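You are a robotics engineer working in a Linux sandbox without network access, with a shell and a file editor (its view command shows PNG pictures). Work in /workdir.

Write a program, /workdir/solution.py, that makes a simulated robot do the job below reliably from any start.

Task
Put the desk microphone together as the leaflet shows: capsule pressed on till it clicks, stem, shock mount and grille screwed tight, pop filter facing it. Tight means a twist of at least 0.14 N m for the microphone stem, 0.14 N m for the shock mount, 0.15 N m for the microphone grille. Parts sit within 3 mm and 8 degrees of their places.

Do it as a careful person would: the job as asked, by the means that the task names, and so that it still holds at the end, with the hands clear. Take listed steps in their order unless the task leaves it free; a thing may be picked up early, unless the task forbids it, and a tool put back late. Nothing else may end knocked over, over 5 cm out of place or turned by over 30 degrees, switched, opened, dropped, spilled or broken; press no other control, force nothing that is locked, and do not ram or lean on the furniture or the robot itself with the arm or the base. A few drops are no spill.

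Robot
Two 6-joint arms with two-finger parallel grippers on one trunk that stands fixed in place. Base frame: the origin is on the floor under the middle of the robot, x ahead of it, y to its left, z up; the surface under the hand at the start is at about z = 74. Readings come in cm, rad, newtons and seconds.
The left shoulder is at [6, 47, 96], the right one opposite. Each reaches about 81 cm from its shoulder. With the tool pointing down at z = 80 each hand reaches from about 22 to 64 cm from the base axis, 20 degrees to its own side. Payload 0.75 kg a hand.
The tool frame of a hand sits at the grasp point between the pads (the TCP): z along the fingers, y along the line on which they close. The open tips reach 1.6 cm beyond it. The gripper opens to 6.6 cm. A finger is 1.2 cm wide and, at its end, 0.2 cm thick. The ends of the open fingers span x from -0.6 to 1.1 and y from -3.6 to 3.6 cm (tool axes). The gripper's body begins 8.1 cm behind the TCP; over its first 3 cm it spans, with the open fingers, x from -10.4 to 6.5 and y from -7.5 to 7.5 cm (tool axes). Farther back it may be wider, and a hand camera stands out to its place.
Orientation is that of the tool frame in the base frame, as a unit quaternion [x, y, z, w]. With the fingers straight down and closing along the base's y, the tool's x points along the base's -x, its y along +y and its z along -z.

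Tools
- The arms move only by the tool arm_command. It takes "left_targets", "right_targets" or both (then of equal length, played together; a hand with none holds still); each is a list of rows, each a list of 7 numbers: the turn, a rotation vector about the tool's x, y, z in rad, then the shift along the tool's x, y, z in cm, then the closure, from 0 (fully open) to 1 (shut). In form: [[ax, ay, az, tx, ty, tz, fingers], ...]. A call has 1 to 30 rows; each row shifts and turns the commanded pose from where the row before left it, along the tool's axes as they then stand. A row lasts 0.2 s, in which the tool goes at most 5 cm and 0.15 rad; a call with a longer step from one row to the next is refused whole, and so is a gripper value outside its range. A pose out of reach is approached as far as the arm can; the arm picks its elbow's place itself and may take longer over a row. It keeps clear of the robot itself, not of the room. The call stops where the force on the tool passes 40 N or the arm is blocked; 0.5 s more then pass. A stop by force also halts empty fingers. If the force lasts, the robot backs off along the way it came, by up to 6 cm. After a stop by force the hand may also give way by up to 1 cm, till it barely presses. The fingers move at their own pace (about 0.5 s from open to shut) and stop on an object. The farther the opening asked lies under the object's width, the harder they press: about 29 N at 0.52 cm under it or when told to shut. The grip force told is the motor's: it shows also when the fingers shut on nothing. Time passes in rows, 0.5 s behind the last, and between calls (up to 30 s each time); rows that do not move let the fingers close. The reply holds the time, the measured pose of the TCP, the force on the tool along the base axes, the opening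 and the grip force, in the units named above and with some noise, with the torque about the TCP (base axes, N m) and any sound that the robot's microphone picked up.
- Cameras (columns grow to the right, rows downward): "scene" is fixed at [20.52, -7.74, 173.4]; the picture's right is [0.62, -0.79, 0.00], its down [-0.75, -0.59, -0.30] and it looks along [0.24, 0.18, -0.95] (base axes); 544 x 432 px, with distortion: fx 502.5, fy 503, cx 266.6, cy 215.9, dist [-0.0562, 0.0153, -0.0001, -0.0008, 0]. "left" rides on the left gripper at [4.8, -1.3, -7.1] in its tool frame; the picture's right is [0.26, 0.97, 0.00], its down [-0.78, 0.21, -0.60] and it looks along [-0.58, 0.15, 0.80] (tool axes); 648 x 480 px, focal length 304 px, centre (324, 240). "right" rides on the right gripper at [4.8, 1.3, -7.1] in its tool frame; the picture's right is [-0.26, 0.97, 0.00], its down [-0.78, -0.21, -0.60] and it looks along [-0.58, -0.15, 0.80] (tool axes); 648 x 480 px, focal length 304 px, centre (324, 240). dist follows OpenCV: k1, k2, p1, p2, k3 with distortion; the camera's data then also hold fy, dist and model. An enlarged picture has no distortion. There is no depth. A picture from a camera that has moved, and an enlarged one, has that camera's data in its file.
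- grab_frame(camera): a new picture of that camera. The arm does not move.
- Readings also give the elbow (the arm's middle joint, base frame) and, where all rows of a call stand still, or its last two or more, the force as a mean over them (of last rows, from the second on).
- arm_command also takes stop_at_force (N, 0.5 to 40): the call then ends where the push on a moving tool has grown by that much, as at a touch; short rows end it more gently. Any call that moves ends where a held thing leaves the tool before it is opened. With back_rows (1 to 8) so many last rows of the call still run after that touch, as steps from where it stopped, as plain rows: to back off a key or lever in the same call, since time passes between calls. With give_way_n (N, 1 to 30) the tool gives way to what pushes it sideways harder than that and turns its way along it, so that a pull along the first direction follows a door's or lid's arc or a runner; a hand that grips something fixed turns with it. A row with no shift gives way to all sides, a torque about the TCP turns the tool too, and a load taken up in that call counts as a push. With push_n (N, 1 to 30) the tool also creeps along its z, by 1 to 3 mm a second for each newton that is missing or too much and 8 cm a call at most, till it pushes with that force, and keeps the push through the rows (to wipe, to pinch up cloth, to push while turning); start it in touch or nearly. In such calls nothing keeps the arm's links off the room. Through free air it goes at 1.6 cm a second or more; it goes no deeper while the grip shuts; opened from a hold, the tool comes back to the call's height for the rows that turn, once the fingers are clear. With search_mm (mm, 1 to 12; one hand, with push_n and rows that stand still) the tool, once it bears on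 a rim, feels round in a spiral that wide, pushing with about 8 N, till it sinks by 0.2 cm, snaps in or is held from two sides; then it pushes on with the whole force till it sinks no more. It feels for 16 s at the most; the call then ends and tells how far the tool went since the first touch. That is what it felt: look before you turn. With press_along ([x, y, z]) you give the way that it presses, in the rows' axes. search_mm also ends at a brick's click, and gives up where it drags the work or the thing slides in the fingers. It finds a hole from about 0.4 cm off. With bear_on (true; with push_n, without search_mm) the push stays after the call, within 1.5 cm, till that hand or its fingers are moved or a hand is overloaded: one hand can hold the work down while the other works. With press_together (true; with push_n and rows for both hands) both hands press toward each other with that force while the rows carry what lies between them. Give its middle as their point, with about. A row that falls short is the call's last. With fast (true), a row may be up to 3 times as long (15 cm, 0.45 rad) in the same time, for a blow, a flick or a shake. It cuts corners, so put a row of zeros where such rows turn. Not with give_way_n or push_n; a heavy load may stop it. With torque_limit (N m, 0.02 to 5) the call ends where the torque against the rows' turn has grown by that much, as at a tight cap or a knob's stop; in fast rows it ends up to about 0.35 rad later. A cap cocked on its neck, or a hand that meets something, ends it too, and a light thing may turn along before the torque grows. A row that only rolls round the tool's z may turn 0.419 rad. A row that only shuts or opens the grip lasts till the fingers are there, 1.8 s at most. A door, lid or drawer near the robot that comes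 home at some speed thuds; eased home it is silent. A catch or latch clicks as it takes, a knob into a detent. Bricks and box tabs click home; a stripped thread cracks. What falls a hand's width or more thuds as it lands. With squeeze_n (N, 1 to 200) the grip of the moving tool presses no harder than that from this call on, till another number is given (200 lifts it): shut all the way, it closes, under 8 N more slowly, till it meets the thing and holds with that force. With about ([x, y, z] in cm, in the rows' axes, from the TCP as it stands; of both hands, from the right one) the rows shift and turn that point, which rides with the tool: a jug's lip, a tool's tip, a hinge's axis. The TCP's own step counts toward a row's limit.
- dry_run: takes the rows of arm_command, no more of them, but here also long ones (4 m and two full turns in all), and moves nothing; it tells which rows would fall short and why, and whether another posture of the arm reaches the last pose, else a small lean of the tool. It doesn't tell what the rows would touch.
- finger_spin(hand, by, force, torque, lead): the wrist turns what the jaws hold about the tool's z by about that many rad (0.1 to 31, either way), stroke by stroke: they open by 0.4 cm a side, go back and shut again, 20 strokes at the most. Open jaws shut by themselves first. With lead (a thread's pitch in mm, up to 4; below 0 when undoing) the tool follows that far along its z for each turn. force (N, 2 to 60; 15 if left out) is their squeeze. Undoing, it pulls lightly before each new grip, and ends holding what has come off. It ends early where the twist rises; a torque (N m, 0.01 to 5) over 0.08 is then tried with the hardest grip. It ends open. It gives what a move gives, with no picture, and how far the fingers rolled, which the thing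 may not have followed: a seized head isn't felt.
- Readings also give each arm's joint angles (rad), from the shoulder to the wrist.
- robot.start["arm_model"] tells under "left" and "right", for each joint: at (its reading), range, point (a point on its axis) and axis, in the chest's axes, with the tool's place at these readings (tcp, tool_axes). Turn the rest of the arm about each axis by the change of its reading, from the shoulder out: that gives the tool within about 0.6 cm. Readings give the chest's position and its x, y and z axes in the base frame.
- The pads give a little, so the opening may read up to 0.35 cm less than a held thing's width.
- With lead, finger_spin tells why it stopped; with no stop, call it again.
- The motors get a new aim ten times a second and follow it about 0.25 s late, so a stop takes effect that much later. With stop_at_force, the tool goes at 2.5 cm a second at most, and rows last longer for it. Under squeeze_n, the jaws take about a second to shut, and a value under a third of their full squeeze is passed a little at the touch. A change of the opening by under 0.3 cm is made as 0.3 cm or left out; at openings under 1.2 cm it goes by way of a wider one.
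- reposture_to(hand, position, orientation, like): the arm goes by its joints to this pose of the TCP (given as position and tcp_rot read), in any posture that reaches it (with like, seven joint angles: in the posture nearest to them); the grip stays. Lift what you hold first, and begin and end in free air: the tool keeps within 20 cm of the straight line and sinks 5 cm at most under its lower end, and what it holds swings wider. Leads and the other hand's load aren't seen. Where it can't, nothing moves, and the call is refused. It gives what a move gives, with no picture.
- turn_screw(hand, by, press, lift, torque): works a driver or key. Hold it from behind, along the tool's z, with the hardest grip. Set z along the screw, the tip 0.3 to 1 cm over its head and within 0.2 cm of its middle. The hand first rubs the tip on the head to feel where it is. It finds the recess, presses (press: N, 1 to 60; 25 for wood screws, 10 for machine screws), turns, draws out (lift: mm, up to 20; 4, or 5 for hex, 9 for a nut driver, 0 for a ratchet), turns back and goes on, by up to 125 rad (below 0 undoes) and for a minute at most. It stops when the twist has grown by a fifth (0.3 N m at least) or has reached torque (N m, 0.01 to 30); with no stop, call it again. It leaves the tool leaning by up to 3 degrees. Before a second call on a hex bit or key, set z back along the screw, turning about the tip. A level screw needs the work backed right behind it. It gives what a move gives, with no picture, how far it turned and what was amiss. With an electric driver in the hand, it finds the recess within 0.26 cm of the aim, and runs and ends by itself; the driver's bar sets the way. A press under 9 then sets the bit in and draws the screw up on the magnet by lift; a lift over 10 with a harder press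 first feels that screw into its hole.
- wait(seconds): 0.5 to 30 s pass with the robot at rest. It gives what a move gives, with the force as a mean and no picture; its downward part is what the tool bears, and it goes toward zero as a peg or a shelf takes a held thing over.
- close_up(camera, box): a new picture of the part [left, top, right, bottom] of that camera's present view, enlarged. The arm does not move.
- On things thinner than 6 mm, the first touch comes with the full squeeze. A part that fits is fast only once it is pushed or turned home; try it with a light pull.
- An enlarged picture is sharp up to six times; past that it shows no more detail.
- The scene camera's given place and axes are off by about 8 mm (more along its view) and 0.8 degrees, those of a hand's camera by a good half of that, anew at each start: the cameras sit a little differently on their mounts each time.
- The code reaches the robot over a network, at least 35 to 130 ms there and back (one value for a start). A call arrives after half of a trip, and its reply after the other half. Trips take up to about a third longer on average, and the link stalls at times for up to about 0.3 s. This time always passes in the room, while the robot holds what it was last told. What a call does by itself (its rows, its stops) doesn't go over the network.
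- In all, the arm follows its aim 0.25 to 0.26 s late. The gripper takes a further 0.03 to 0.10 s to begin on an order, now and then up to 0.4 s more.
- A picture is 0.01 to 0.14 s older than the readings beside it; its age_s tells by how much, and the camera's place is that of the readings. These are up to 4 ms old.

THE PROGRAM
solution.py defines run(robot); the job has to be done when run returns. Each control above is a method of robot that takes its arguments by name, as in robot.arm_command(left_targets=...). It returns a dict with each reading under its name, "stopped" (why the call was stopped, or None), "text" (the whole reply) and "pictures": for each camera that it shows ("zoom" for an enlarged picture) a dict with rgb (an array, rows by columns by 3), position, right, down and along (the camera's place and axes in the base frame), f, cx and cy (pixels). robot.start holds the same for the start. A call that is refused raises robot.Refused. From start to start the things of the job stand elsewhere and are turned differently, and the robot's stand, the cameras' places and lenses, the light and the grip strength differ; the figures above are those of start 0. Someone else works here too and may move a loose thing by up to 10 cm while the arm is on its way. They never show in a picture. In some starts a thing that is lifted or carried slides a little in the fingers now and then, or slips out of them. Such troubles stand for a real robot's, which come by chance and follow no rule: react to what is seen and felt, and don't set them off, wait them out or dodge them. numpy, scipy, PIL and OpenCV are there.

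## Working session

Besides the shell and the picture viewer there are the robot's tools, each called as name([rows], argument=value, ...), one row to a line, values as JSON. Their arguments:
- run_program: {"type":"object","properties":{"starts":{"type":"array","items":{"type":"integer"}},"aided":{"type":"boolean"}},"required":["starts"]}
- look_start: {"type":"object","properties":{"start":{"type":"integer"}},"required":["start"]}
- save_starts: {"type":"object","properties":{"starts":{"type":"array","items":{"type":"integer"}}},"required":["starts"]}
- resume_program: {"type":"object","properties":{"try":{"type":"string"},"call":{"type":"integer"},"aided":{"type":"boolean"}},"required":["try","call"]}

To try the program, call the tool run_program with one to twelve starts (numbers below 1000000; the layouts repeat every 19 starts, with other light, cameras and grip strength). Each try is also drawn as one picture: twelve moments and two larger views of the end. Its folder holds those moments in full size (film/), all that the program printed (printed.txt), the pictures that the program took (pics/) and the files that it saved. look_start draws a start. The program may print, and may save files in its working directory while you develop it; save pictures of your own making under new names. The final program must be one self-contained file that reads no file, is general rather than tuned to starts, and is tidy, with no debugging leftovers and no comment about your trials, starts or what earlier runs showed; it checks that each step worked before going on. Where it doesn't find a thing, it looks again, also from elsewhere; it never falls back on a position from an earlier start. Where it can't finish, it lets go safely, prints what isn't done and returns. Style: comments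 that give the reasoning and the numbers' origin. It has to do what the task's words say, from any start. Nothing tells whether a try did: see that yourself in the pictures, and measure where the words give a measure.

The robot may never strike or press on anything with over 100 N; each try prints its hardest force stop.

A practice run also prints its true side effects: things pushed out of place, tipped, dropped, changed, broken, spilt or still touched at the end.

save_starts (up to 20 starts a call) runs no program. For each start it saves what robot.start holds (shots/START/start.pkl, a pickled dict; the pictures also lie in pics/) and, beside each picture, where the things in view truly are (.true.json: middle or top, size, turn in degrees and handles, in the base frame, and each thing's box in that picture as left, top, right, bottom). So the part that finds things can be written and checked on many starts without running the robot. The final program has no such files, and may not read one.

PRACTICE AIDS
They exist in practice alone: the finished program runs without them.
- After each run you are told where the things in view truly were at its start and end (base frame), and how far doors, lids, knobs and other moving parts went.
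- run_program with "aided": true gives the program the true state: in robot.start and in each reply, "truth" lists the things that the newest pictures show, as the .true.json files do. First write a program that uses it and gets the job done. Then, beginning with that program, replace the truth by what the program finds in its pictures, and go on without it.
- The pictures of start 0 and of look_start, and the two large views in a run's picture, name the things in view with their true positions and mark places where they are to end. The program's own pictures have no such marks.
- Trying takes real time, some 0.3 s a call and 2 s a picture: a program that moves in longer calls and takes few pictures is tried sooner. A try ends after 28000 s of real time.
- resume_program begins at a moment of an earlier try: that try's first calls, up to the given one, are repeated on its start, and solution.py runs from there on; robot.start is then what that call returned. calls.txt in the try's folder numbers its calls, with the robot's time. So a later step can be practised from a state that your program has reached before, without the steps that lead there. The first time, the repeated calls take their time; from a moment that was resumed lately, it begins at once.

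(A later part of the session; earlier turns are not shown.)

View /workdir/tmp/o.png

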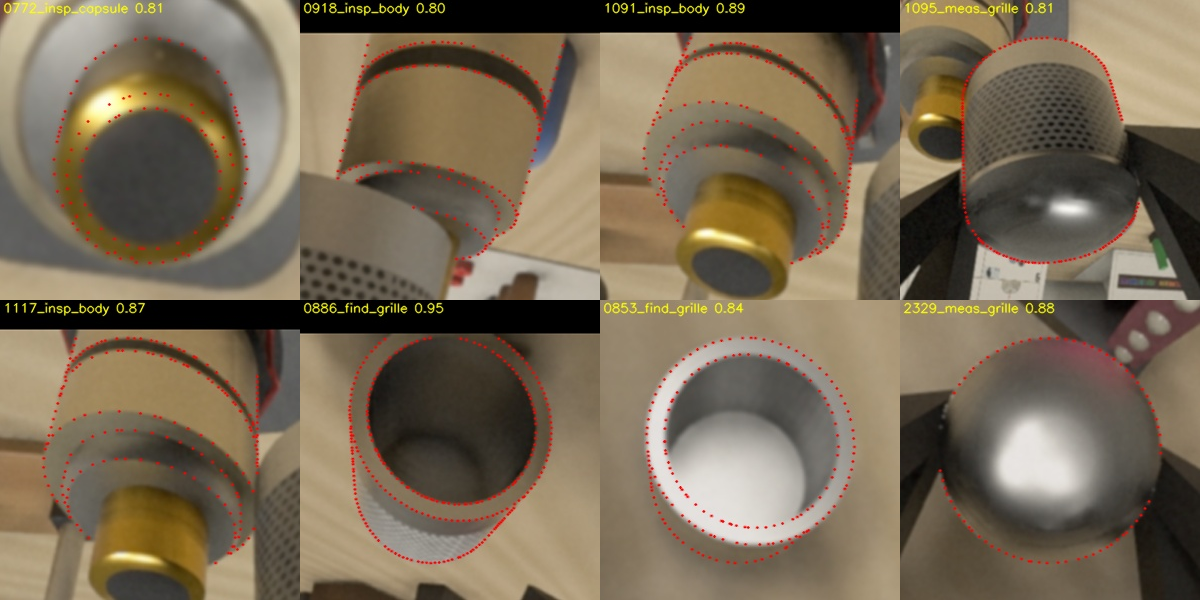

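```bash
cd /workdir; wc -l src/*; cat mk.sh; cat dev/wrap.py; cat tmp/inject.py
```

```text
    98 src/a_head.py
   188 src/b_shapes.py
   321 src/c_vision.py
   297 src/d_arm.py
   275 src/e_cell.py
   312 src/f_plan.py
   159 src/g_hand.py
   290 src/h_join.py
   210 src/i_job.py
  2150 total
#!/bin/bash
# mk.sh [final | RUN CALL [extra.py]]
cd /workdir; cat src/[a-i]_*.py > solution.py
if [ "$1" != final ]; then cat dev/wrap.py >> solution.py
  if [ -n "$1" ]; then echo "RESUME=('$1',$2,True)" >> solution.py; [ -n "$3" ] && cat $3 >> solution.py; else echo "RESUME=None" >> solution.py; fi
fi
python3 -c "import solution" ; rm -f log.txt


# ======== DEV WRAPPER
import pickle, time, os, sys, glob, traceback, resource
np.set_printoptions(suppress=True, linewidth=220, precision=2)
LOG = open('log.txt', 'w')
class Dev: lines = set(); calls = 0; t = 0; truth = {}; fits = []; pics = []; n = 0; job = None; cpu0 = time.process_time(); t0 = time.time()
import builtins
def log(*a): builtins.print(f'{Dev.calls:4d} {Dev.t:5.0f}', *a, file=LOG, flush=True)
NAMES={'microphone base':'base','microphone stem':'stem','shock mount':'mount','microphone body':'body','microphone capsule':'capsule','microphone grille':'grille','foam windshield':'foam','pop filter post':'post','pop filter':'filter','peg board':'board'}
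def truth_pose(t):
    T = turn(UP * t['yaw'] * DEG) @ turn(Y * t['tilt'] * DEG); return placed(T, t['centre'] - T[:3, 2] * t['size'][2] / 2)
def tr(n):
    t = Dev.truth.get(n); return t and (t['centre'], t['yaw'], t['tilt'])
def err(n, T):
    t = Dev.truth.get(n)
    return None if t is None else (apply(T, UP * t['size'][2] / 2) - t['centre']).round(2)
class Proxy:
    def __init__(s, r): s.r = r; s.start = r.start; s.Refused = r.Refused
    def __getattr__(s, k):
        f = getattr(s.r, k)
        def call(**kw):
            r = f(**kw); Dev.calls += 1; Dev.t = r.get('time', Dev.t)
            if 'pictures' in r and r['pictures']:
                Dev.truth = {NAMES[t['name']]: t for t in r.get('truth') or [] if t['name'] in NAMES}; Dev.n += 1; Dev.raw = next(iter(r['pictures'].values()))['position']
            if r.get('stopped') and 'torque grew' not in r['stopped']: log('   STOP', r['stopped'][:150])
            for l in r.get('text', '').split('\n'):
                if 'leant' in l or 'out of reach' in l or 'struck' in l: log('   NOTE', l[:170])
            if r.get('heard'): log('   HEARD', r['heard'])
            return r
        return call
def draw(pic, solids, T, size=300):
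    o = (255 * (pic.smooth / 255) ** .7).astype('u1')
    uv = pic.outline(solids, T, 4 / pic.scale(T[:3, 3]))[1]
    if not len(uv): return cv2.resize(o, (size, size))
    c = (uv.min(0) + uv.max(0)) / 2; k = min(3, .75 * size / np.ptp(uv, axis=0).max().clip(1))
    o = cv2.warpAffine(o, np.c_[np.eye(2) * k, size / 2 - k * c], (size, size), flags=cv2.INTER_CUBIC)
    for u in (uv - c) * k + size / 2: cv2.circle(o, tuple((u * 16).astype(int).tolist()), 12, (255, 0, 0), -1, cv2.LINE_AA, 4)
    return o
_bf = best_fit
def best_fit(pictures, solids, guess, sigma, *a, **k):
    f = _bf(pictures, solids, guess, sigma, *a, **k); picture = pictures[0]
    if len(pictures) > 1: return f
    pass; n = next((n for n in SHAPES if SHAPES[n] is solids), 'foam' if len(solids) == 2 else 'built'); who = sys._getframe(1).f_code.co_name.replace('<genexpr>', sys._getframe(2).f_code.co_name[:4] + ('LS' if sys._getframe(1).f_locals.get('drop') else 'L' if max(sigma[:2]) > .1 else ''))
    d = difference(guess, f.pose); m = 'base' if n == 'built' else n; tag = f'{Dev.calls:04d}_{who}_{n}'
    log(f'   {who} {n} q{f.quality:.2f} l{f.length:.0f} d', (d[:3] / DEG).round(1), d[3:], 'err', err(m, f.pose), 'tilt', Dev.truth.get(m, {}).get('tilt'), 'pic', Dev.n)
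    os.makedirs('fits', exist_ok=True); im = draw(picture, solids, f.pose); cv2.putText(im, f'{tag} {f.quality:.2f}', (3, 12), 0, .42, (255, 255, 0), 1, cv2.LINE_AA); cv2.imwrite(f'fits/{tag}.jpg', im[..., ::-1])
    pickle.dump(dict(raw=Dev.raw, n=Dev.n, f=picture.focal, c=picture.centre, pose=picture.pose, name=n, guess=guess, sigma=sigma, a=a, k=k, fit=f.pose, truth=Dev.truth, fast=list(Dev.job.fast),
        blockers=[(next(((m, i) for m in SHAPES for i, x in enumerate(SHAPES[m]) if x is s), None) or ('finger', ([x for _, x in FINGERS] + GRIPPER).index(s)), T) for s, T in picture.blockers]), open(f'fits/{tag}.pkl', 'wb'))
    return f
def desc(w):
    T = w.pose @ w.grasp.tool; return f"{w.arm.side[0]} lean{np.degrees(np.arcsin(-T[2,0])):.0f} c{w.cost:.1f} at{w.pose[:3,3].round(1)} q{w.arm.chain.angles(T).round(1)}"
def checkpoint(job, tag):
    if not (tag == 'explored' or SAVE): return
    r = job.robot; job.robot = job.left.robot = job.right.robot = None
    job.left.picture = job.right.picture = None; F = job.calibration.fingers; job.calibration.fingers = {}
    class P(pickle.Pickler):
        def reducer_override(s, o):
            return (str, ('@' + o.__name__,)) if False else NotImplemented
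        def persistent_id(s, o): return o.__name__ if isinstance(o, type) and globals().get(o.__name__) is o and o.__module__ == __name__ else None
    P(open(f'state_{Dev.calls}.pkl', 'wb')).dump(job); job.robot = job.left.robot = job.right.robot = r; job.calibration.fingers = F
    log('CHECKPOINT', tag, f'cpu {time.process_time()-Dev.cpu0:.0f} real {time.time()-Dev.t0:.0f} mem {resource.getrusage(0).ru_maxrss>>10}')
def hook(cls, name, before=None, after=None):
    f = getattr(cls, name, None)
    if f is None: return
    def g(self, *a, **k):
        if before: before(self, *a, **k)
        r = f(self, *a, **k)
        if after: after(self, r, *a, **k)
        return r
    setattr(cls, name, g)
def show_poses(j, *a, **k):
    j.robot.grab_frame(camera='scene') if AIDED else 0
    log('poses', *[f'{n}{j.poses[n][:2,3].round()}{"" if j.poses[n][2,2]>.9 else "L"}:{err(n, j.poses[n])}' for n in j.poses], 'others', len(j.others))
AIDED = False; SAVE = False
hook(Job, 'calibrate', after=lambda j, r, *a: log('calibrated', len(j.calibration.sightings), 'rms', j.calibration.misfit(np.r_[j.left.errors, j.right.errors, j.calibration.change])[:6*len(j.calibration.sightings)].std().round(2), *[(a.errors[:6] / DEG).round(1) for a in j.arms], err('base', j.calibration.base())))
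hook(Job, 'explore', after=lambda j, r: (show_poses(j), checkpoint(j, 'explored')))
hook(Job, 'survey', before=lambda j, *a: checkpoint(j, 'survey'), after=show_poses)
hook(Job, 'choose_site', after=lambda j, r: log('site', apply(j.site, STUD)))
hook(Job, 'grip', before=lambda j, n, w: (checkpoint(j, 'grip ' + n), log('GRIP', n, desc(w))), after=lambda j, r, n, w: log('   gap', w.arm.read('finger_gap')))
hook(Job, 'put', before=lambda j, w: log('PUT', desc(w)))
hook(Job, 'insert', before=lambda j, n, w: log('INSERT', n, desc(w)))
hook(Job, 'fasten', before=lambda j, n: (checkpoint(j, 'fasten ' + n)))
hook(Job, 'tap', after=lambda j, r, arm, goal, spot, rim, deep: log('   tap', spot[:2], 'at', (arm.pose - goal)[:3, 3], 'F', arm.read('force')))
hook(Job, 'let_go', before=lambda j, arm, *a: log('   let go', arm.side, arm.load, arm.load and (arm.pose @ arm.held)[:3, 3], 'F', arm.read('force')))
TW = []
hook(Arm, 'lower', after=lambda a, r, goal, deepest, give=.25: (give != .25 or a.gap == 0 and not a.load) and log('   lowered', round(r, 2), 'of', round(deepest, 2), 'F', a.read('force')))
hook(Job, 'close_at', after=lambda j, r, arm, T, n, w: n in j.built and n != 'base' and log('   close', n, apply(inverse(arm.pose), middle(n, j.poses[n]))))
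hook(Job, 'outlook', after=lambda j, r, arm, T: log('   outlook', round(float((r - T)[:3, 3] @ T[:3, 1]), 1), round(float(norm((r - T)[:3, 3])), 1)))
hook(Job, 'examine', before=lambda j, n: log('   examine', n, middle(n, j.poses[n])), after=lambda j, r, n: log('   stance', n, *([round(np.degrees(np.arccos(np.clip(j.poses[n][2, 2], -1, 1)))), err(n, j.poses[n])] if n in j.poses else ['REFUTED']), tr(n)))
hook(Job, 'is_there', after=lambda j, r, p, n: log('   there', n, r))
hook(Job, 'straighten', before=lambda j, n: log('STRAIGHTEN'))
hook(Job, 'twist', after=lambda j, r, arm: TW.append(round(float(r), 2)))
hook(Job, 'stroke', after=lambda j, r, arm: (log('   stroke', r, f'end {-np.dot(arm.read("wrist_torque"), arm.pose[:3, 2]):.2f} roll {arm.q[5]:.2f} gap', arm.read('finger_gap'), arm.pose[:3, 3], 'F', arm.read('force'), TW), TW.clear()))
hook(Job, 'recover', before=lambda j, *a: log('TROUBLE', *a))
def print(*a, **k):
    import builtins
    e = sys.exc_info()[1]
    if e is not None and not isinstance(e, Trouble): log('Error', traceback.format_exc()[-900:])
    builtins.print(*a, **k)
_init = Trouble.__init__
def _trouble(s, *a): _init(s, *a); log('!! trouble:', *a)
Trouble.__init__ = _trouble
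hook(Job, '__init__', after=lambda j, r, robot: setattr(Dev, 'job', j))
_run = run
def run(robot):
    global AIDED
    AIDED = 'truth' in robot.start
    proxy = Proxy(robot)
    try:
        if RESUME:
            class U(pickle.Unpickler):
                def persistent_load(s, n): return globals()[n]
            f = f'/workdir/runs/{RESUME[0]}/state_{RESUME[1]}.pkl'; exact = os.path.exists(f)
            job = Dev.job = U(open(f if exact else min(glob.glob(f'/workdir/runs/{RESUME[0]}/state_*.pkl'), key=lambda f: int(f.split('_')[-1][:-4])), 'rb')).load(); Dev.calls = RESUME[1]; AIDED = RESUME[2]; job.explored = True
            job.robot = job.left.robot = job.right.robot = proxy; job.doubt = 0.01, 0.17
            if not exact:
                for a in job.arms: a.readings = robot.start; a.forget_slack()
            resumed(job)
        else:
            _run(proxy)
    except BaseException:
        log(traceback.format_exc()[-1500:])
    log('END', Dev.job.fast, f'cpu {time.process_time()-Dev.cpu0:.0f} real {time.time()-Dev.t0:.0f} mem {resource.getrusage(0).ru_maxrss>>10}')
def resumed(job): job.persist()
def restore(job, last, off, loose=True):
    "fast up to last, poses from the truth plus the calibration's offset"
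    job.robot.grab_frame(camera='scene'); off = np.r_[off, 0]; P = {n: shift(off) @ truth_pose(t) for n, t in Dev.truth.items()}
    old = job.poses['base']; base = levelled('base', P['base']); base = min((base, base @ turn(UP * np.pi)), key=lambda T: norm(apply(T, STUD)[:2] - P['stem'][:2, 3]) if last != 'base' else -T[:3, 0] @ old[:3, 0])
    job.fast = ['base', *ORDER][:['base', *ORDER].index(last) + 1]; job.built = job.fast.copy(); job.carried = set(job.fast[1:])
    job.poses |= {n: P[n] for n in ROUND if n in P and loose}; job.poses |= {n: base @ BUILT[n] for n in job.fast}; job.spot = apply(base, STUD)
    for a in job.arms: a.look()
def show(job, n, tag=''): job.robot.grab_frame(camera='scene'); log('RESULT', tag, n, tr(n), 'body', tr('body'))
_insert = Job.insert
def insert(job, name, way):
    if not hasattr(job, 'todo'):
        job.rng = np.random.default_rng(int(abs(job.poses['base'][0, 3]) * 1000)); job.todo = {str(job.rng.choice(['stem', 'body', 'grille', 'capsule', 'grille'])), str(job.rng.choice(['post', 'filter', 'filter']))}
    if name in job.todo:
        job.todo.remove(name); arm = way.arm; job.carried.add(name)
        path = job.route(arm, arm.chain.angles(arm.chain.within(shift(4 * UP) @ way.pose @ way.grasp.tool, .3))); k = int(job.rng.integers(2, max(3, len(path) - 2) if job.rng.random() < .3 else 5))
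        arm.follow(path[:k]); z = (arm.pose @ arm.held)[:3, 3]; arm.gap = OPEN; arm.follow(path[k:k + 2]); arm.fingers(0); job.robot.wait(seconds=3); job.robot.grab_frame(camera='scene')
        log('RESULT DROP', name, 'from', z, 'to', tr(name))
        raise Trouble('dropped')
    _insert(job, name, way)
Job.insert = insert
_recover = Job.recover
def recover(job):
    if Dev.calls > 2600: raise SystemExit
    _recover(job)
Job.recover = recover
```

```bash
cd /workdir; cat src/h_join.py
```

```text
# ---------------------------------------------------------------- joining parts

def rolls(angle, step):
    """Rows that roll the tool by that angle, in steps of at most that size."""
    count = int(abs(angle) / step) + 1
    return [np.r_[0, 0, angle / count, 0, 0, 0]] * count


class Fitter(Handler):
    """Seats the parts and makes them fast."""

    def __init__(self, robot):
        super().__init__(robot)
        self.carried = set()  # the parts that have been over their seats
        self.turned = collections.Counter()  # how far each screwed part has been turned since it was seated

    def inspect(self, picture, name):
        """Find the microphone, and then the part by itself, since it has play or may not be home.

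        A part that sits askew, on the rim or beside its seat counts as loose again, at the pose found.
        Tells whether enough of the part was in view.
        """
        self.sight(picture)
        rise = 0 if name in self.fast else SEATS[name].rise
        home, picture = seat(name, self.poses), picture.behind(self.pieces([name]))
        fit, askew = (best_fit([picture], SHAPES[name], shift(0.6 * rise * UP) @ home,
                               [tilt, tilt, 0.01, aside, aside, up + rise / 3])
                      for tilt, aside, up in ((0.015, 0.12, 0.08), (0.2, 0.5, 0.7)))
        if fit.length < 4:
            return False
        off = difference(home, askew.pose)
        amiss = (norm(off[:2]) > 7 * DEG or norm(off[3:5]) > 0.4 or off[5] > rise + 0.35) and off[5] > -0.4
        if (name not in self.fast and amiss and askew.quality > max(0.55, fit.quality + 0.12)
                and not self.is_refuted(name, askew.pose)):
            self.built, self.poses[name] = [other for other in self.built if other != name], askew.pose
            raise Askew(f"the {name} sits askew")
        if fit.quality < 0.4:
            raise Trouble(f"the {name} is not on its seat")
        self.poses[name] = fit.pose
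        return True

    def tap(self, arm, goal, spot, rim, deepest):
        """Rise, come down over the spot and feel for the seat. The friction in the joints is steady only after
        some way in one direction, hence the run-up. Returns the height reached."""
        for _ in range(3):
            arm.move(shift(spot + UP * (rim + 1.1)) @ goal)
            if (arm.pose - goal)[2, 3] > rim + 0.4:
                break
        else:
            return -np.inf  # a thread has caught and holds the hand down
        arm.move(shift(spot + UP * (rim + 0.45)) @ goal)
        return arm.lower(shift(spot) @ goal, deepest)

    def feel(self, arm, name, goal):
        """Tap at the likeliest spots round the goal, where the part touches its seat, until it sinks in."""
        rim, needed = 0.0, 0.8
        if SEATS[name].rim - SEATS[name].home < 1.2:
            # These sink in by 0.3 to 0.6 cm, no more than the eye errs; a tap beside the hole tells the rim's height.
            rim, needed = self.tap(arm, goal, 0.5 * goal[:3, 1], 0.3, 1.2), 0.2
            if rim > 0.12:  # seldom is the rim that high, but friction in the joints can feign a touch
                rim = min(rim, self.tap(arm, goal, -0.5 * goal[:3, 1], 0.3, 1.2))
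            if abs(rim) > 0.4:
                return False
        spots = grid(*[np.linspace(-0.6, 0.6, 31)] * 2)
        belief = np.exp(-0.5 * (norm(spots) / 0.2) ** 2)
        for _ in range(8):
            if self.tap(arm, goal, spots[belief.argmax()], rim, needed + 0.1 - rim) < rim - needed:
                return True
            # A part finds its hole from about 0.15 cm off, so the hole is unlikely to be that near to this tap.
            belief *= 1 - 0.9 * np.exp(-(norm((spots - (arm.pose - goal)[:3, 3])[:, :2]) / 0.15) ** 4)
        return False

    def aim(self, arm, spin):
        """The tool pose at which the load, turned by spin about its axis, just touches its seat."""
        name = arm.load
        return shift(UP * (SEATS[name].rim - SEATS[name].home)) @ seat(name, self.poses) @ spin @ inverse(arm.held)

    def outlook(self, arm, T):
        """A tool pose near T, as high, from which the camera sees about half of the load's support.

        From T itself the load may hide it, and under a leaning hand it lies beyond the picture's edge.
        """
        support, points, gap = SEATS[arm.load].support, self.obstacles(arm), arm.read("finger_gap")
        least, views = min(2, arm.clearance(arm.chain.angles(T), gap, points) - 0.3), [(-1, T)]
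        across, under = T[:3, 1] * [1, 1, 0], self.poses[support]
        for aside, back in itertools.product((0, 2.5, -2.5, 5, -5), (0, 3, 6, 9)):
            step = aside * across + back * np.cross(UP, across)
            halfway, P = (arm.chain.within(shift(share * step) @ T, 0.3) for share in (0.5, 1))
            if all(arm.chain.reaches(pose, 0.2) and arm.clearance(arm.chain.angles(pose), gap, points) > least
                   for pose in (halfway, P)):
                eye = (inverse(under) @ P @ arm.on_mount(arm.errors))[:3, 3]
                seen = arm.would_see(P, apply(under, outline(SHAPES[support], eye, 0.2)[0]), self.pieces([support]))
                views.append((min(0.5, seen.mean()) - 0.015 * norm(step), P))
        return max(views, key=lambda view: view[0])[1]

    def line_up(self, arm, spin):
        """Come down to 1.5 cm over the seat, seeing load and seat in the same pictures; returns the aim."""
        name, support = arm.load, SEATS[arm.load].support
        for height in (2.2, 1.5):
            arm.glide(self.outlook(arm, shift(height * UP) @ self.aim(arm, spin)))
            if support == "base":
                self.sight(self.measure(arm))
            else:
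                self.inspect(self.measure(arm), support)
        goal = self.aim(arm, spin)
        arm.glide(shift(1.5 * UP) @ goal)
        return goal

    def insert(self, name, way):
        """Carry the load to its seat, let it sink in as far as it goes under a few newtons, and let go."""
        arm, depth = way.arm, SEATS[name].rim - SEATS[name].home
        spin = turn(UP * (bearing(way.pose[:, 0]) - bearing(seat(name, self.poses)[:, 0])))
        self.carried.add(name)
        self.left.clicked = self.right.clicked = False
        self.travel(arm, arm.chain.angles(arm.chain.within(shift(3.5 * UP) @ self.aim(arm, spin), 0.3)))
        for _ in range(4):
            goal = self.line_up(arm, spin)
            if name == "foam" or self.feel(arm, name, goal):  # the foam centres itself on the grille's dome
                break
        else:
            arm.glide(shift(2.5 * UP) @ goal)
            raise Trouble(f"the {name} doesn't find its seat")
        if name == "foam":  # narrowed, it jams at the foot of the dome; set free between the fingers, it slides on
            arm.lower(goal, 1.1, 0.35)
            arm.fingers(way.grasp.width + 0.3)
        else:
            arm.ease()
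            arm.lower(arm.pose, depth, 0.4)
        self.let_go(arm, opening(way.grasp.width))
        self.confirm(arm, name)

    def confirm(self, arm, name):
        """Look whether a part that has just been left on its seat sits well, and clear off."""
        self.poses[name], self.turned[name] = seat(name, self.poses), 0
        self.built.append(name)
        self.inspect(self.look(arm), name)
        arm.move(arm.chain.backed(arm.pose, 3))

    def straighten(self, name):
        """Push foam that has tipped on the grille's dome upright between the open fingers; it then slides on.

        Gripped and taken off, it would pull the body out of the mount.
        """
        arm = self.right

        def tool(pose):  # round the foam's middle, with a finger on the side that it leans to
            centre = apply(pose, 3.4 * UP)
            aside = wrapped(bearing(pose[:3, 2]) + np.pi / 2 - arm.heading(centre), np.pi)
            return placed(hand_pose(arm.heading(centre) + aside), centre) @ shift(-PAD)

        self.use(arm)
        arm.fingers(OPEN)
        self.travel(arm, arm.chain.angles(arm.chain.backed(tool(self.poses[name]), 6)))
        T = tool(self.find(arm, name, self.poses[name], 0.3))
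        arm.arrive(T)
        way = (seat(name, self.poses)[:3, 3] - apply(T, PAD)) * [1, 1, 0]
        arm.glide(shift(way + 0.3 * way / norm(way)) @ T, 0.3)  # the open fingers leave 0.45 cm on each side
        arm.glide(shift(way + 4 * UP) @ T)
        self.confirm(arm, name)

    def come_over(self, name, tool):
        """Bring the open right hand over a seated part; tool gives its pose for the work from the part's."""
        arm = self.right
        self.travel(arm, arm.chain.angles(arm.chain.backed(tool(self.poses[name]), 5)))
        self.inspect(self.look(arm), name)
        arm.glide(arm.chain.backed(tool(self.poses[name]), 4))

    def steady_body(self):
        """The body turns freely in the mount, so the left hand holds it while the grille is screwed on."""
        arm = self.left
        self.use(arm)
        cost, T = self.steadying(self.poses)
        if cost == np.inf:
            raise Trouble("the left hand can't get at the body")
        arm.fingers(OPEN)
        self.travel(arm, arm.chain.angles(arm.chain.backed(T, 7)))
        for back in (7, 4):
            arm.glide(arm.chain.backed(T, back))
            before = middle("body", self.poses["body"])
            self.inspect(self.look(arm), "body")
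            T = shift(middle("body", self.poses["body"]) - before) @ T
        self.close_at(arm, T, "body", GRIPS["body"][1])

    def twist(self, arm):
        """The torque against tightening (N m)."""
        return -np.dot(arm.read("wrist_torque"), arm.pose[:3, 2])

    def stroke(self, arm):
        """Roll on to the stroke's end; tells whether the thread has come tight on the way.

        A free thread takes up to 0.1 N m and the reading errs by 0.05, so tight is 0.35 N m, which leaves
        well over the 0.15 asked. Or it is 0.25 N m kept up for 0.3 rad: then the base turns, or the pads slip.
        """
        while arm.q[5] < STROKE - 0.1:
            if arm.send(rolls(min(STROKE - arm.q[5], 2.8), 0.1), torque_limit=0.18, about=TWIST_AXIS.tolist()):
                twists = []
                while len(twists) < 10 or (len(twists) < 30 and max(twists[-3:]) > 0.17):
                    arm.send(rolls(0.02, 0.1))
                    twists.append(self.twist(arm))
                    if np.mean(twists[-2:]) > 0.35 or sum(twist > 0.25 for twist in twists) >= 15:
                        return True
        return False

    def unscrew(self, arm, name):
        """Undo all that was turned and a little more, so that the part drops into the start of its thread."""
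        left = self.turned.pop(name) + 0.5
        while True:
            angle = min(left, arm.q[5] + STROKE + 0.5)
            arm.send(rolls(-angle, 0.1), about=TWIST_AXIS.tolist())
            left -= angle
            if left <= 0:
                return
            arm.fingers(OPEN)
            arm.send(rolls(STROKE - arm.q[5], 0.4), about=TWIST_AXIS.tolist())
            arm.fingers(0)

    def screw(self, name):
        """Turn the part home in strokes of 0.7 turns; the threads take three to five turns."""
        arm, width = self.right, TWISTS[name][1]

        def tool(pose):  # from above, heights are seen best on the whole microphone
            return twisting_pose(arm, name, placed(pose, np.r_[pose[:2, 3], seat(name, self.poses)[2, 3]]), -STROKE)

        if name == "grille":
            self.steady_body()
        else:
            self.use(arm)
        arm.fingers(OPEN)
        self.come_over(name, tool)
        for _ in range(12):
            arm.glide(shift(2.2 * UP) @ tool(self.poses[name]))
            self.inspect(self.look(arm), name)  # each stroke may shove the base a little
            self.close_at(arm, tool(self.poses[name]), name, width)
            arm.lower(arm.pose, 0.6)  # a light push, or the hand may creep up and lift the part off its thread
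            tight = self.stroke(arm)
            self.turned[name] += arm.q[5] + STROKE
            if tight and self.turned[name] < 1.5 * 2 * np.pi:  # so early, the thread is crossed: begin anew
                self.unscrew(arm, name)
                tight = False
            if tight:
                break
            arm.ease()
            arm.fingers(OPEN)
            arm.glide(shift(2.2 * UP) @ arm.pose, 1.2)  # clear of the part, which a rubbing finger would undo
            arm.send(rolls(-STROKE - arm.q[5], 0.4))
        self.let_go(arm, OPEN, 5)
        if name == "grille":
            self.let_go(self.left, OPEN, 7)
        self.sight(self.look(arm), 0.25)  # the base turns along once the thread is tight
        if not tight:
            raise Trouble(f"the {name} doesn't come tight")

    def press(self, name, forces):
        """Press the part down with the shut fingertips, harder and harder until it clicks."""
        arm = self.right

        def tool(pose):  # the middle of the fingertips, on the axis of the seat and as high as the part's top
            top = seat(name, self.poses)[:3, 3] * [1, 1, 0] + UP * (pose[2, 3] + HEIGHT[name])
            return placed(hand_pose(arm.heading(top)), top) @ shift([-PAD[0], 0, -1.6])

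        self.use(arm)
        arm.fingers(OPEN)
        self.come_over(name, tool)
        arm.fingers(0)
        arm.glide(shift(1.2 * UP) @ tool(self.poses[name]))
        goal = tool(seat(name, self.poses))
        arm.lower(goal, 0.8)
        for force in forces:
            if not arm.clicked:
                arm.send([np.zeros(6)] * 5, push_n=force)
        arm.forget_slack()
        arm.glide(shift(3 * UP) @ arm.pose)
        arm.fingers(OPEN)
        self.inspect(self.look(arm), name)

    def fasten(self, name):
        """The body, the post and the filter just rest on their seats."""
        if name in TWISTS:
            self.screw(name)
        elif name == "capsule":
            self.press(name, (10, 16, 20, 24, 27, 30, 30))  # it takes 20 to 24 N
            if not any(arm.clicked for arm in self.arms):
                raise Trouble("the capsule doesn't click")
        elif name == "foam" and (self.poses[name] - seat(name, self.poses))[2, 3] > 0.15:  # mostly it slides home
            self.press(name, (6,))
            if (self.poses[name] - seat(name, self.poses))[2, 3] > 0.35:
                raise Trouble("the foam is not all the way down")
        self.fast.append(name)
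```

```bash
cd /workdir; cat src/a_head.py src/b_shapes.py
```

```text
"""Put the desk microphone together, in the leaflet's order.

The scene camera finds the parts. Each arm then calibrates itself on pictures of the base, because its
readings are off by degrees and the joints take a part from about 0.15 cm only. The base is slid to where
the right hand can stand upright over it. Each part is then fetched, measured in the fingers, felt onto
its seat, screwed or pressed home, and looked at again.

Units: cm, rad, N. A pose is a 4 x 4 matrix in the base frame.
"""
import collections
import contextlib
import copy
import itertools
import math

import cv2
import numpy as np
from scipy.ndimage import binary_erosion, distance_transform_edt
from scipy.optimize import least_squares
from scipy.spatial import ConvexHull, KDTree
from scipy.spatial.transform import Rotation

TABLE = 74.0
X, Y, UP = np.eye(3)
DEG = np.pi / 180


class Trouble(Exception):
    """A step did not go as planned; the caller looks again and retries."""


class Askew(Trouble):
    """A part sits badly on its seat or in the fingers; it is known where it is, and can be taken anew."""


# ---------------------------------------------------------------- poses

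def shift(vector):
    T = np.eye(4)
    T[:3, 3] = vector
    return T


def turn(vector):
    T = np.eye(4)
    T[:3, :3] = cv2.Rodrigues(np.asarray(vector, float))[0]
    return T


def inverse(T):
    return np.linalg.inv(T)


def apply(T, points):
    return np.asarray(points, float) @ T[:3, :3].T + T[:3, 3]


def placed(T, position):
    """The orientation of T at another position."""
    return shift(position - T[:3, 3]) @ T


def difference(A, B):
    """Turn (about A's origin) and shift that take pose A to pose B, in base axes."""
    return np.r_[Rotation.from_matrix(B[:3, :3] @ A[:3, :3].T).as_rotvec(), B[:3, 3] - A[:3, 3]]


def nudged(T, change):
    """The reverse of difference."""
    return placed(turn(change[:3]) @ T, T[:3, 3] + change[3:])


def aligning(a, b):
    """The least turn that takes direction a to direction b."""
    axis = np.cross(a, b)
    return turn(axis / (norm(axis) + 1e-12) * np.arctan2(norm(axis), a @ b))


def norm(vectors):
    return np.sqrt(np.einsum("...i,...i", vectors, vectors))


def bearing(vector):
    return np.arctan2(vector[..., 1], vector[..., 0])


def wrapped(angle, period=2 * np.pi):
    return (angle + period / 2) % period - period / 2


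def hand_pose(heading, lean=0.0):
    """Fingers down with the tool's -x along heading, then leaning toward it (which lowers the camera)."""
    return turn(UP * heading) @ turn(Y * (np.pi - lean))


def grid(xs, ys):
    return np.stack(np.meshgrid(xs, ys, [0.0], indexing="ij"), -1).reshape(-1, 3)


# ---------------------------------------------------------------- shapes

INSET = 0.02  # solids are shrunk by this much so as not to hide their own edges


class Solid:
    """A convex piece of a thing, with what is needed to draw its edges and to hide others."""

    def __init__(self, corners, paint=None):
        self.corners, self.paint = np.asarray(corners, float), paint
        self.centre = self.corners.mean(0)
        self.radius = norm(self.corners - self.centre).max()
        hull = ConvexHull(self.corners)
        planes = hull.equations
        self.planes = np.unique(planes.round(5), axis=0)
        face, side = np.nonzero(hull.neighbors > np.arange(len(planes))[:, None])
        faces = planes[np.c_[face, hull.neighbors[face, side]]]
        ends = hull.simplices[face[:, None], (side[:, None] + [1, 2]) % 3]
        bend = (faces[:, 0, :3] * faces[:, 1, :3]).sum(1)
        real = bend < 0.99999
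        self.edges, self.faces = self.corners[ends[real]], faces[real]
        self.sharp = bend[real] < 0.8  # flatter bends are facets of a round face and don't show

    def moved(self, T):
        return Solid(apply(T, self.corners), self.paint)

    def distance(self, points):
        """How far outside the points lie, at the least."""
        return (np.inner(self.planes[:, :3], points).T + self.planes[:, 3]).T.max(0)

    def skin(self):
        """Points all over the surface, at most 1 cm apart."""
        ticks = [np.linspace(a, b, int(b - a) + 2) for a, b in zip(self.corners.min(0), self.corners.max(0))]
        points = np.array(list(itertools.product(*ticks)))
        points = np.r_[self.corners, points[abs(self.distance(points) + 0.45) < 0.5]]
        return points[np.unique((points / 0.7).round(), axis=0, return_index=True)[1]]

    def depth(self, eye, rays, inset=0.0):
        """At what multiple of its length each ray from eye enters the solid, shrunk by inset (inf if it misses)."""
        normals = self.planes[:, :3]
        slopes = rays @ normals.T + 1e-12
        crossings = -(normals @ eye + self.planes[:, 3] + inset) / slopes
        enters = np.where(slopes < 0, crossings, 0).max(1)
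        return np.where(enters < np.where(slopes > 0, crossings, np.inf).min(1), enters, np.inf)


def lathe(profile, y=0.0):
    angles = np.arange(32) * np.pi / 16
    return Solid([(r * np.cos(a), y + r * np.sin(a), z) for r, z in profile for a in angles])


def rod(radius, low, high, y=0.0):
    return lathe([(radius, low), (radius, high)], y)


def patch(radius, height):
    """A round hole or marking on a flat end."""
    return rod(radius, height, height + 0.005)


def dome(radius, low, high):
    return [(0.3 + (radius - 0.3) * np.cos(a), low + (high - low) * np.sin(a)) for a in np.linspace(0, np.pi / 2, 7)]


def slab(half_x, half_y, levels, radius=0.0, y=0.0):
    """A block with upright edges rounded to radius; each level is (inset, height)."""
    return Solid([(sx * (half_x - radius - inset + radius * np.cos(a)),
                   y + sy * (half_y - radius - inset + radius * np.sin(a)), z)
                  for inset, z in levels for a in np.linspace(0, np.pi / 2, 7) for sx in (-1, 1) for sy in (-1, 1)])


def square_peg(low, high, y=0.0):
    return slab(0.4, 0.4, [(0, low), (0, high - 0.2), (0.1, high)], y=y)


def disc(radius, half):
    angles = np.arange(48) * np.pi / 24
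    return Solid([(radius * np.cos(a), y, 6 + radius * np.sin(a)) for a in angles for y in (-half, half)])


def outline(solids, eye, spacing):
    """Points along the edges that show from eye, and the edges' directions there."""
    points, directions = [], []
    for solid in solids:
        front = solid.faces[..., :3] @ eye + solid.faces[..., 3] > 0
        edges = solid.edges[(front[:, 0] != front[:, 1]) | (solid.sharp & front.all(1))]
        spans = edges[:, 1] - edges[:, 0]
        run = np.r_[0, np.cumsum(norm(spans))]
        at = np.arange(spacing / 2, run[-1], spacing)
        k = np.searchsorted(run, at) - 1
        directions.append(spans[k] / norm(spans[k])[:, None])
        points.append(edges[k, 0] + directions[-1] * (at - run[k])[:, None])
    points, directions = np.concatenate(points), np.concatenate(directions)
    seen = np.min([solid.depth(eye, points - eye, INSET) for solid in solids], 0) > 1
    return points[seen], directions[seen]


def depths(eye, rays, pieces, inset=0.0):
    """The depth along each ray of each of these solids, given with their poses."""
    found, directions = np.full((len(pieces), len(rays)), np.inf), rays / norm(rays)[:, None]
    for row, (solid, T) in zip(found, pieces):
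        towards = apply(T, solid.centre) - eye
        close = towards @ towards - (directions @ towards) ** 2 < solid.radius ** 2
        if close.any():
            row[close] = solid.depth(apply(inverse(T), eye), rays[close] @ T[:3, :3], inset)
    return found


def painted(**groups):
    """The solids of all groups, each marked with its group's paint."""
    return [Solid(solid.corners, paint) for paint, solids in groups.items() for solid in solids]


# All sizes were fitted to the edges in hand-camera pictures. A part's origin is the middle of its underside.
STUD = np.array([0, 1.65, 0])  # the microphone's axis on the base
PEG = np.array([0, -4.98, 0])  # the post's axis on the base
SHAPES = {
    "base": painted(grey=[slab(5.47, 7.13, [(0, 0.07), (0, 1.06), (0.04, 1.14), (0.12, 1.18)], 2.18),
                          lathe([(1.79, 1.18), (1.39, 2.03)], STUD[1])],
                    steel=[lathe([(0.33, 2.03), (0.33, 3.0), (0.26, 3.1)], STUD[1]), square_peg(1.18, 2.7, PEG[1])]),
    "stem": painted(steel=[rod(1.35, 0.03, 1.28), rod(0.91, 1.28, 3.65),
                           lathe([(0.35, 3.65), (0.35, 4.45), (0.28, 4.55)])], hole=[patch(0.36, 0.025)]),
    "mount": painted(black=[rod(1.5, 0.07, 1.45), rod(2.45, 1.45, 4.33), rod(2.88, 2.75, 3.2)],
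                     hole=[patch(2.13, 4.33), patch(0.36, 0.065)]),
    "body": painted(champagne=[rod(2.1, 0.07, 5.49), rod(2.1, 5.92, 7.74)], black=[rod(2.1, 5.49, 5.92)],
                    steel=[lathe([(1.73, 7.74), (1.73, 8.18), (1.62, 8.38)])],
                    brass=[lathe([(0.27, 8.38), (0.27, 8.87), (0.19, 9.07)])]),
    "capsule": painted(brass=[lathe([(1.05, 0.07), (1.05, 1.54), (0.89, 1.83)])], black=[patch(0.75, 1.83)],
                       hole=[patch(0.28, 0.065)]),
    "grille": painted(steel=[lathe([(2.1, 0.07)] + dome(2.1, 3.17, 4.46))], hole=[patch(1.76, 0.065)]),
    "foam": painted(blue=[lathe([(2.83, 0.07)] + dome(2.83, 3.86, 5.73)), patch(2.15, 0.065)]),
    "post": painted(black=[slab(0.88, 0.88, [(0, 0.04), (0, 2.13)]), rod(0.78, 9.81, 10.19)],
                    steel=[rod(0.58, 2.13, 9.81), square_peg(10.19, 11.67)]),
    "filter": painted(black=[slab(0.87, 0.87, [(0, 0.04), (0, 2.01)]), disc(3.97, 0.39)], grey=[disc(3.48, 0.395)]),
    "board": painted(wood=[slab(8, 3, [(0, 0.07), (0, 1.08)])]
                     + [square_peg(1.08, 2.45).moved(shift(x * X)) for x in (-5, 3.5)]),
}

# At first the post and the filter stand on the board's pegs; the three are looked for as one shape.
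RACKED = {"board": np.eye(4), "post": shift([-5, 0, 1.25]), "filter": shift([3.5, 0, 1.25])}
SHAPES["rack"] = [solid.moved(T) for name, T in RACKED.items() for solid in SHAPES[name]]
CORNERS = {name: np.concatenate([solid.corners for solid in solids]) for name, solids in SHAPES.items()}
HEIGHT = {name: corners[:, 2].max() for name, corners in CORNERS.items()}
RADIUS = {name: norm(corners[:, :2]).max() for name, corners in CORNERS.items()}
SKIN = {name: np.concatenate([solid.skin() for solid in solids]) for name, solids in SHAPES.items()}
ROUND = ("stem", "mount", "body", "capsule", "grille", "foam")
PLATES = SHAPES["base"][0], SHAPES["board"][0]  # a part may come to lie on these
CUPS = ("mount", "capsule", "grille", "foam")  # these can also stand on their heads

# Each paint's brightness, blueness and redness (logs of ratios to the table's) in many pictures: mean and spread.
TINTS = {"black": ((-1.1, 0.17, -0.05), (0.45, 0.28, 0.1)), "blue": ((-0.75, 1.15, -0.43), (0.5, 0.35, 0.17)),
         "brass": ((-0.55, -0.8, 0.13), (0.45, 0.45, 0.1)), "champagne": ((-0.3, -0.14, 0.03), (0.35, 0.17, 0.06)),
         "grey": ((-0.66, 0.39, -0.13), (0.25, 0.14, 0.06)), "hole": ((-1.8, 0.0, 0.0), (0.7, 0.8, 0.25)),
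         "steel": ((-0.2, 0.22, -0.08), (0.45, 0.17, 0.065)), "wood": ((-0.4, -0.28, 0.13), (0.25, 0.12, 0.05))}

# One finger, from its pad outward (y), as four cross-sections from the tip to the gripper's body.
FINGER = np.array([[(x, y, z) for x in xs for y in (-0.08, back)] for xs, back, z in (
    ((0, 1.2), 0.2, 1.6), ((-0.55, 1.9), 0.9, -1.5), ((-1.0, 2.6), 2.0, -3.7), ((-1.8, 2.6), 2.4, -8))])
FINGERS = [(side, Solid(FINGER[k:k + 2].reshape(-1, 3) * [1, side, 1])) for side in (-1, 1) for k in range(3)]
# The lines that outline an open finger in its hand's pictures: the tip, the pad's far edge and the back.
FINGER_LINES = np.array([[(0.2, 3.23, 1.56), (0.9, 3.23, 1.56)], [(0.05, 3.23, 1.4), (-0.4, 3.23, -1.05)],
                         [(1.21, 2.95, 1.4), (1.74, 3.84, -1.05)]])
# The gripper's rail, camera and motor block, from the robot's description and from pictures of it.
GRIPPER = [Solid(list(itertools.product(*spans))) for spans in (
    ((-2.8, 2.8), (-7.5, 7.5), (-11.5, -8.1)), ((2.8, 6.8), (-3, 3), (-12, -6.8)), ((-10.4, 2.8), (-3.5, 3.5), (-15, -10.2)))]
GRIPPER_SKIN = np.concatenate([np.linspace(*solid.edges.swapaxes(0, 1), 6).reshape(-1, 3) for solid in GRIPPER])


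def finger_pieces(tool, gap):
    """The solids of a hand's fingers, each with its pose."""
    return [(solid, tool @ shift(Y * side * gap / 2)) for side, solid in FINGERS]


def middle(name, T):
    return apply(T, UP * HEIGHT[name] / 2)


def resting(name, spot, heading=0.0, tilt=0.0):
    """The part's pose on the table with its middle over spot, its axis tipped toward heading."""
    on_face = name == "filter" and tilt > 80 * DEG
    T = turn(UP * heading) @ turn(Y * tilt) @ turn(UP * np.pi / 2 * on_face)
    return shift(np.r_[spot[:2] - middle(name, T)[:2], TABLE + 0.07 - apply(T, CORNERS[name])[:, 2].min()]) @ T


def levelled(name, T):
    """The pose of a standing part, set exactly upright on the table."""
    return shift(np.r_[middle(name, T)[:2], TABLE]) @ turn(UP * bearing(T[:, 0]))
```

```bash
cd /workdir; ls runs | tail -12; cat lg.sh sum.sh last.sh
```

```text
071_start51
071_start52
071_start53
071_start54
073_start51
074_start51
075_start55
075_start56
075_start57
075_start58
075_start59
075_start60
# lg.sh RUNDIR FROMCALL TOCALL [grep -v pattern] [width]
awk -v a=$2 -v b=$3 '$1+0>=a && $1+0<=b' runs/$1/log.txt | grep -av "CHECKPOINT\|LINE\|TROUBLE${4:+\\|$4}" | sed 's/ tilt 0 pic.*//; s/ pic [0-9]*$//; s/  */ /g; s/^ *\([0-9]*\) [0-9]* /\1 /; s/\[ /[/g; s/ \]/]/g; s/<genexpr>/meas/' | cut -c1-${5:-200}
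# sum.sh RUNPREFIX : troubles and ends
for d in runs/$1*; do echo "== $d"; grep -a "trouble\|END\|Error\|STOP\|NOTE\|HEARD" $d/log.txt | grep -v "HEARD snap\|except (" | cut -c1-${3:-150} | head -${2:-14}; done
d=$(ls -d runs/* | tail -1); echo $d; tail -n ${1:-60} $d/log.txt | cut -c1-${2:-260}
```

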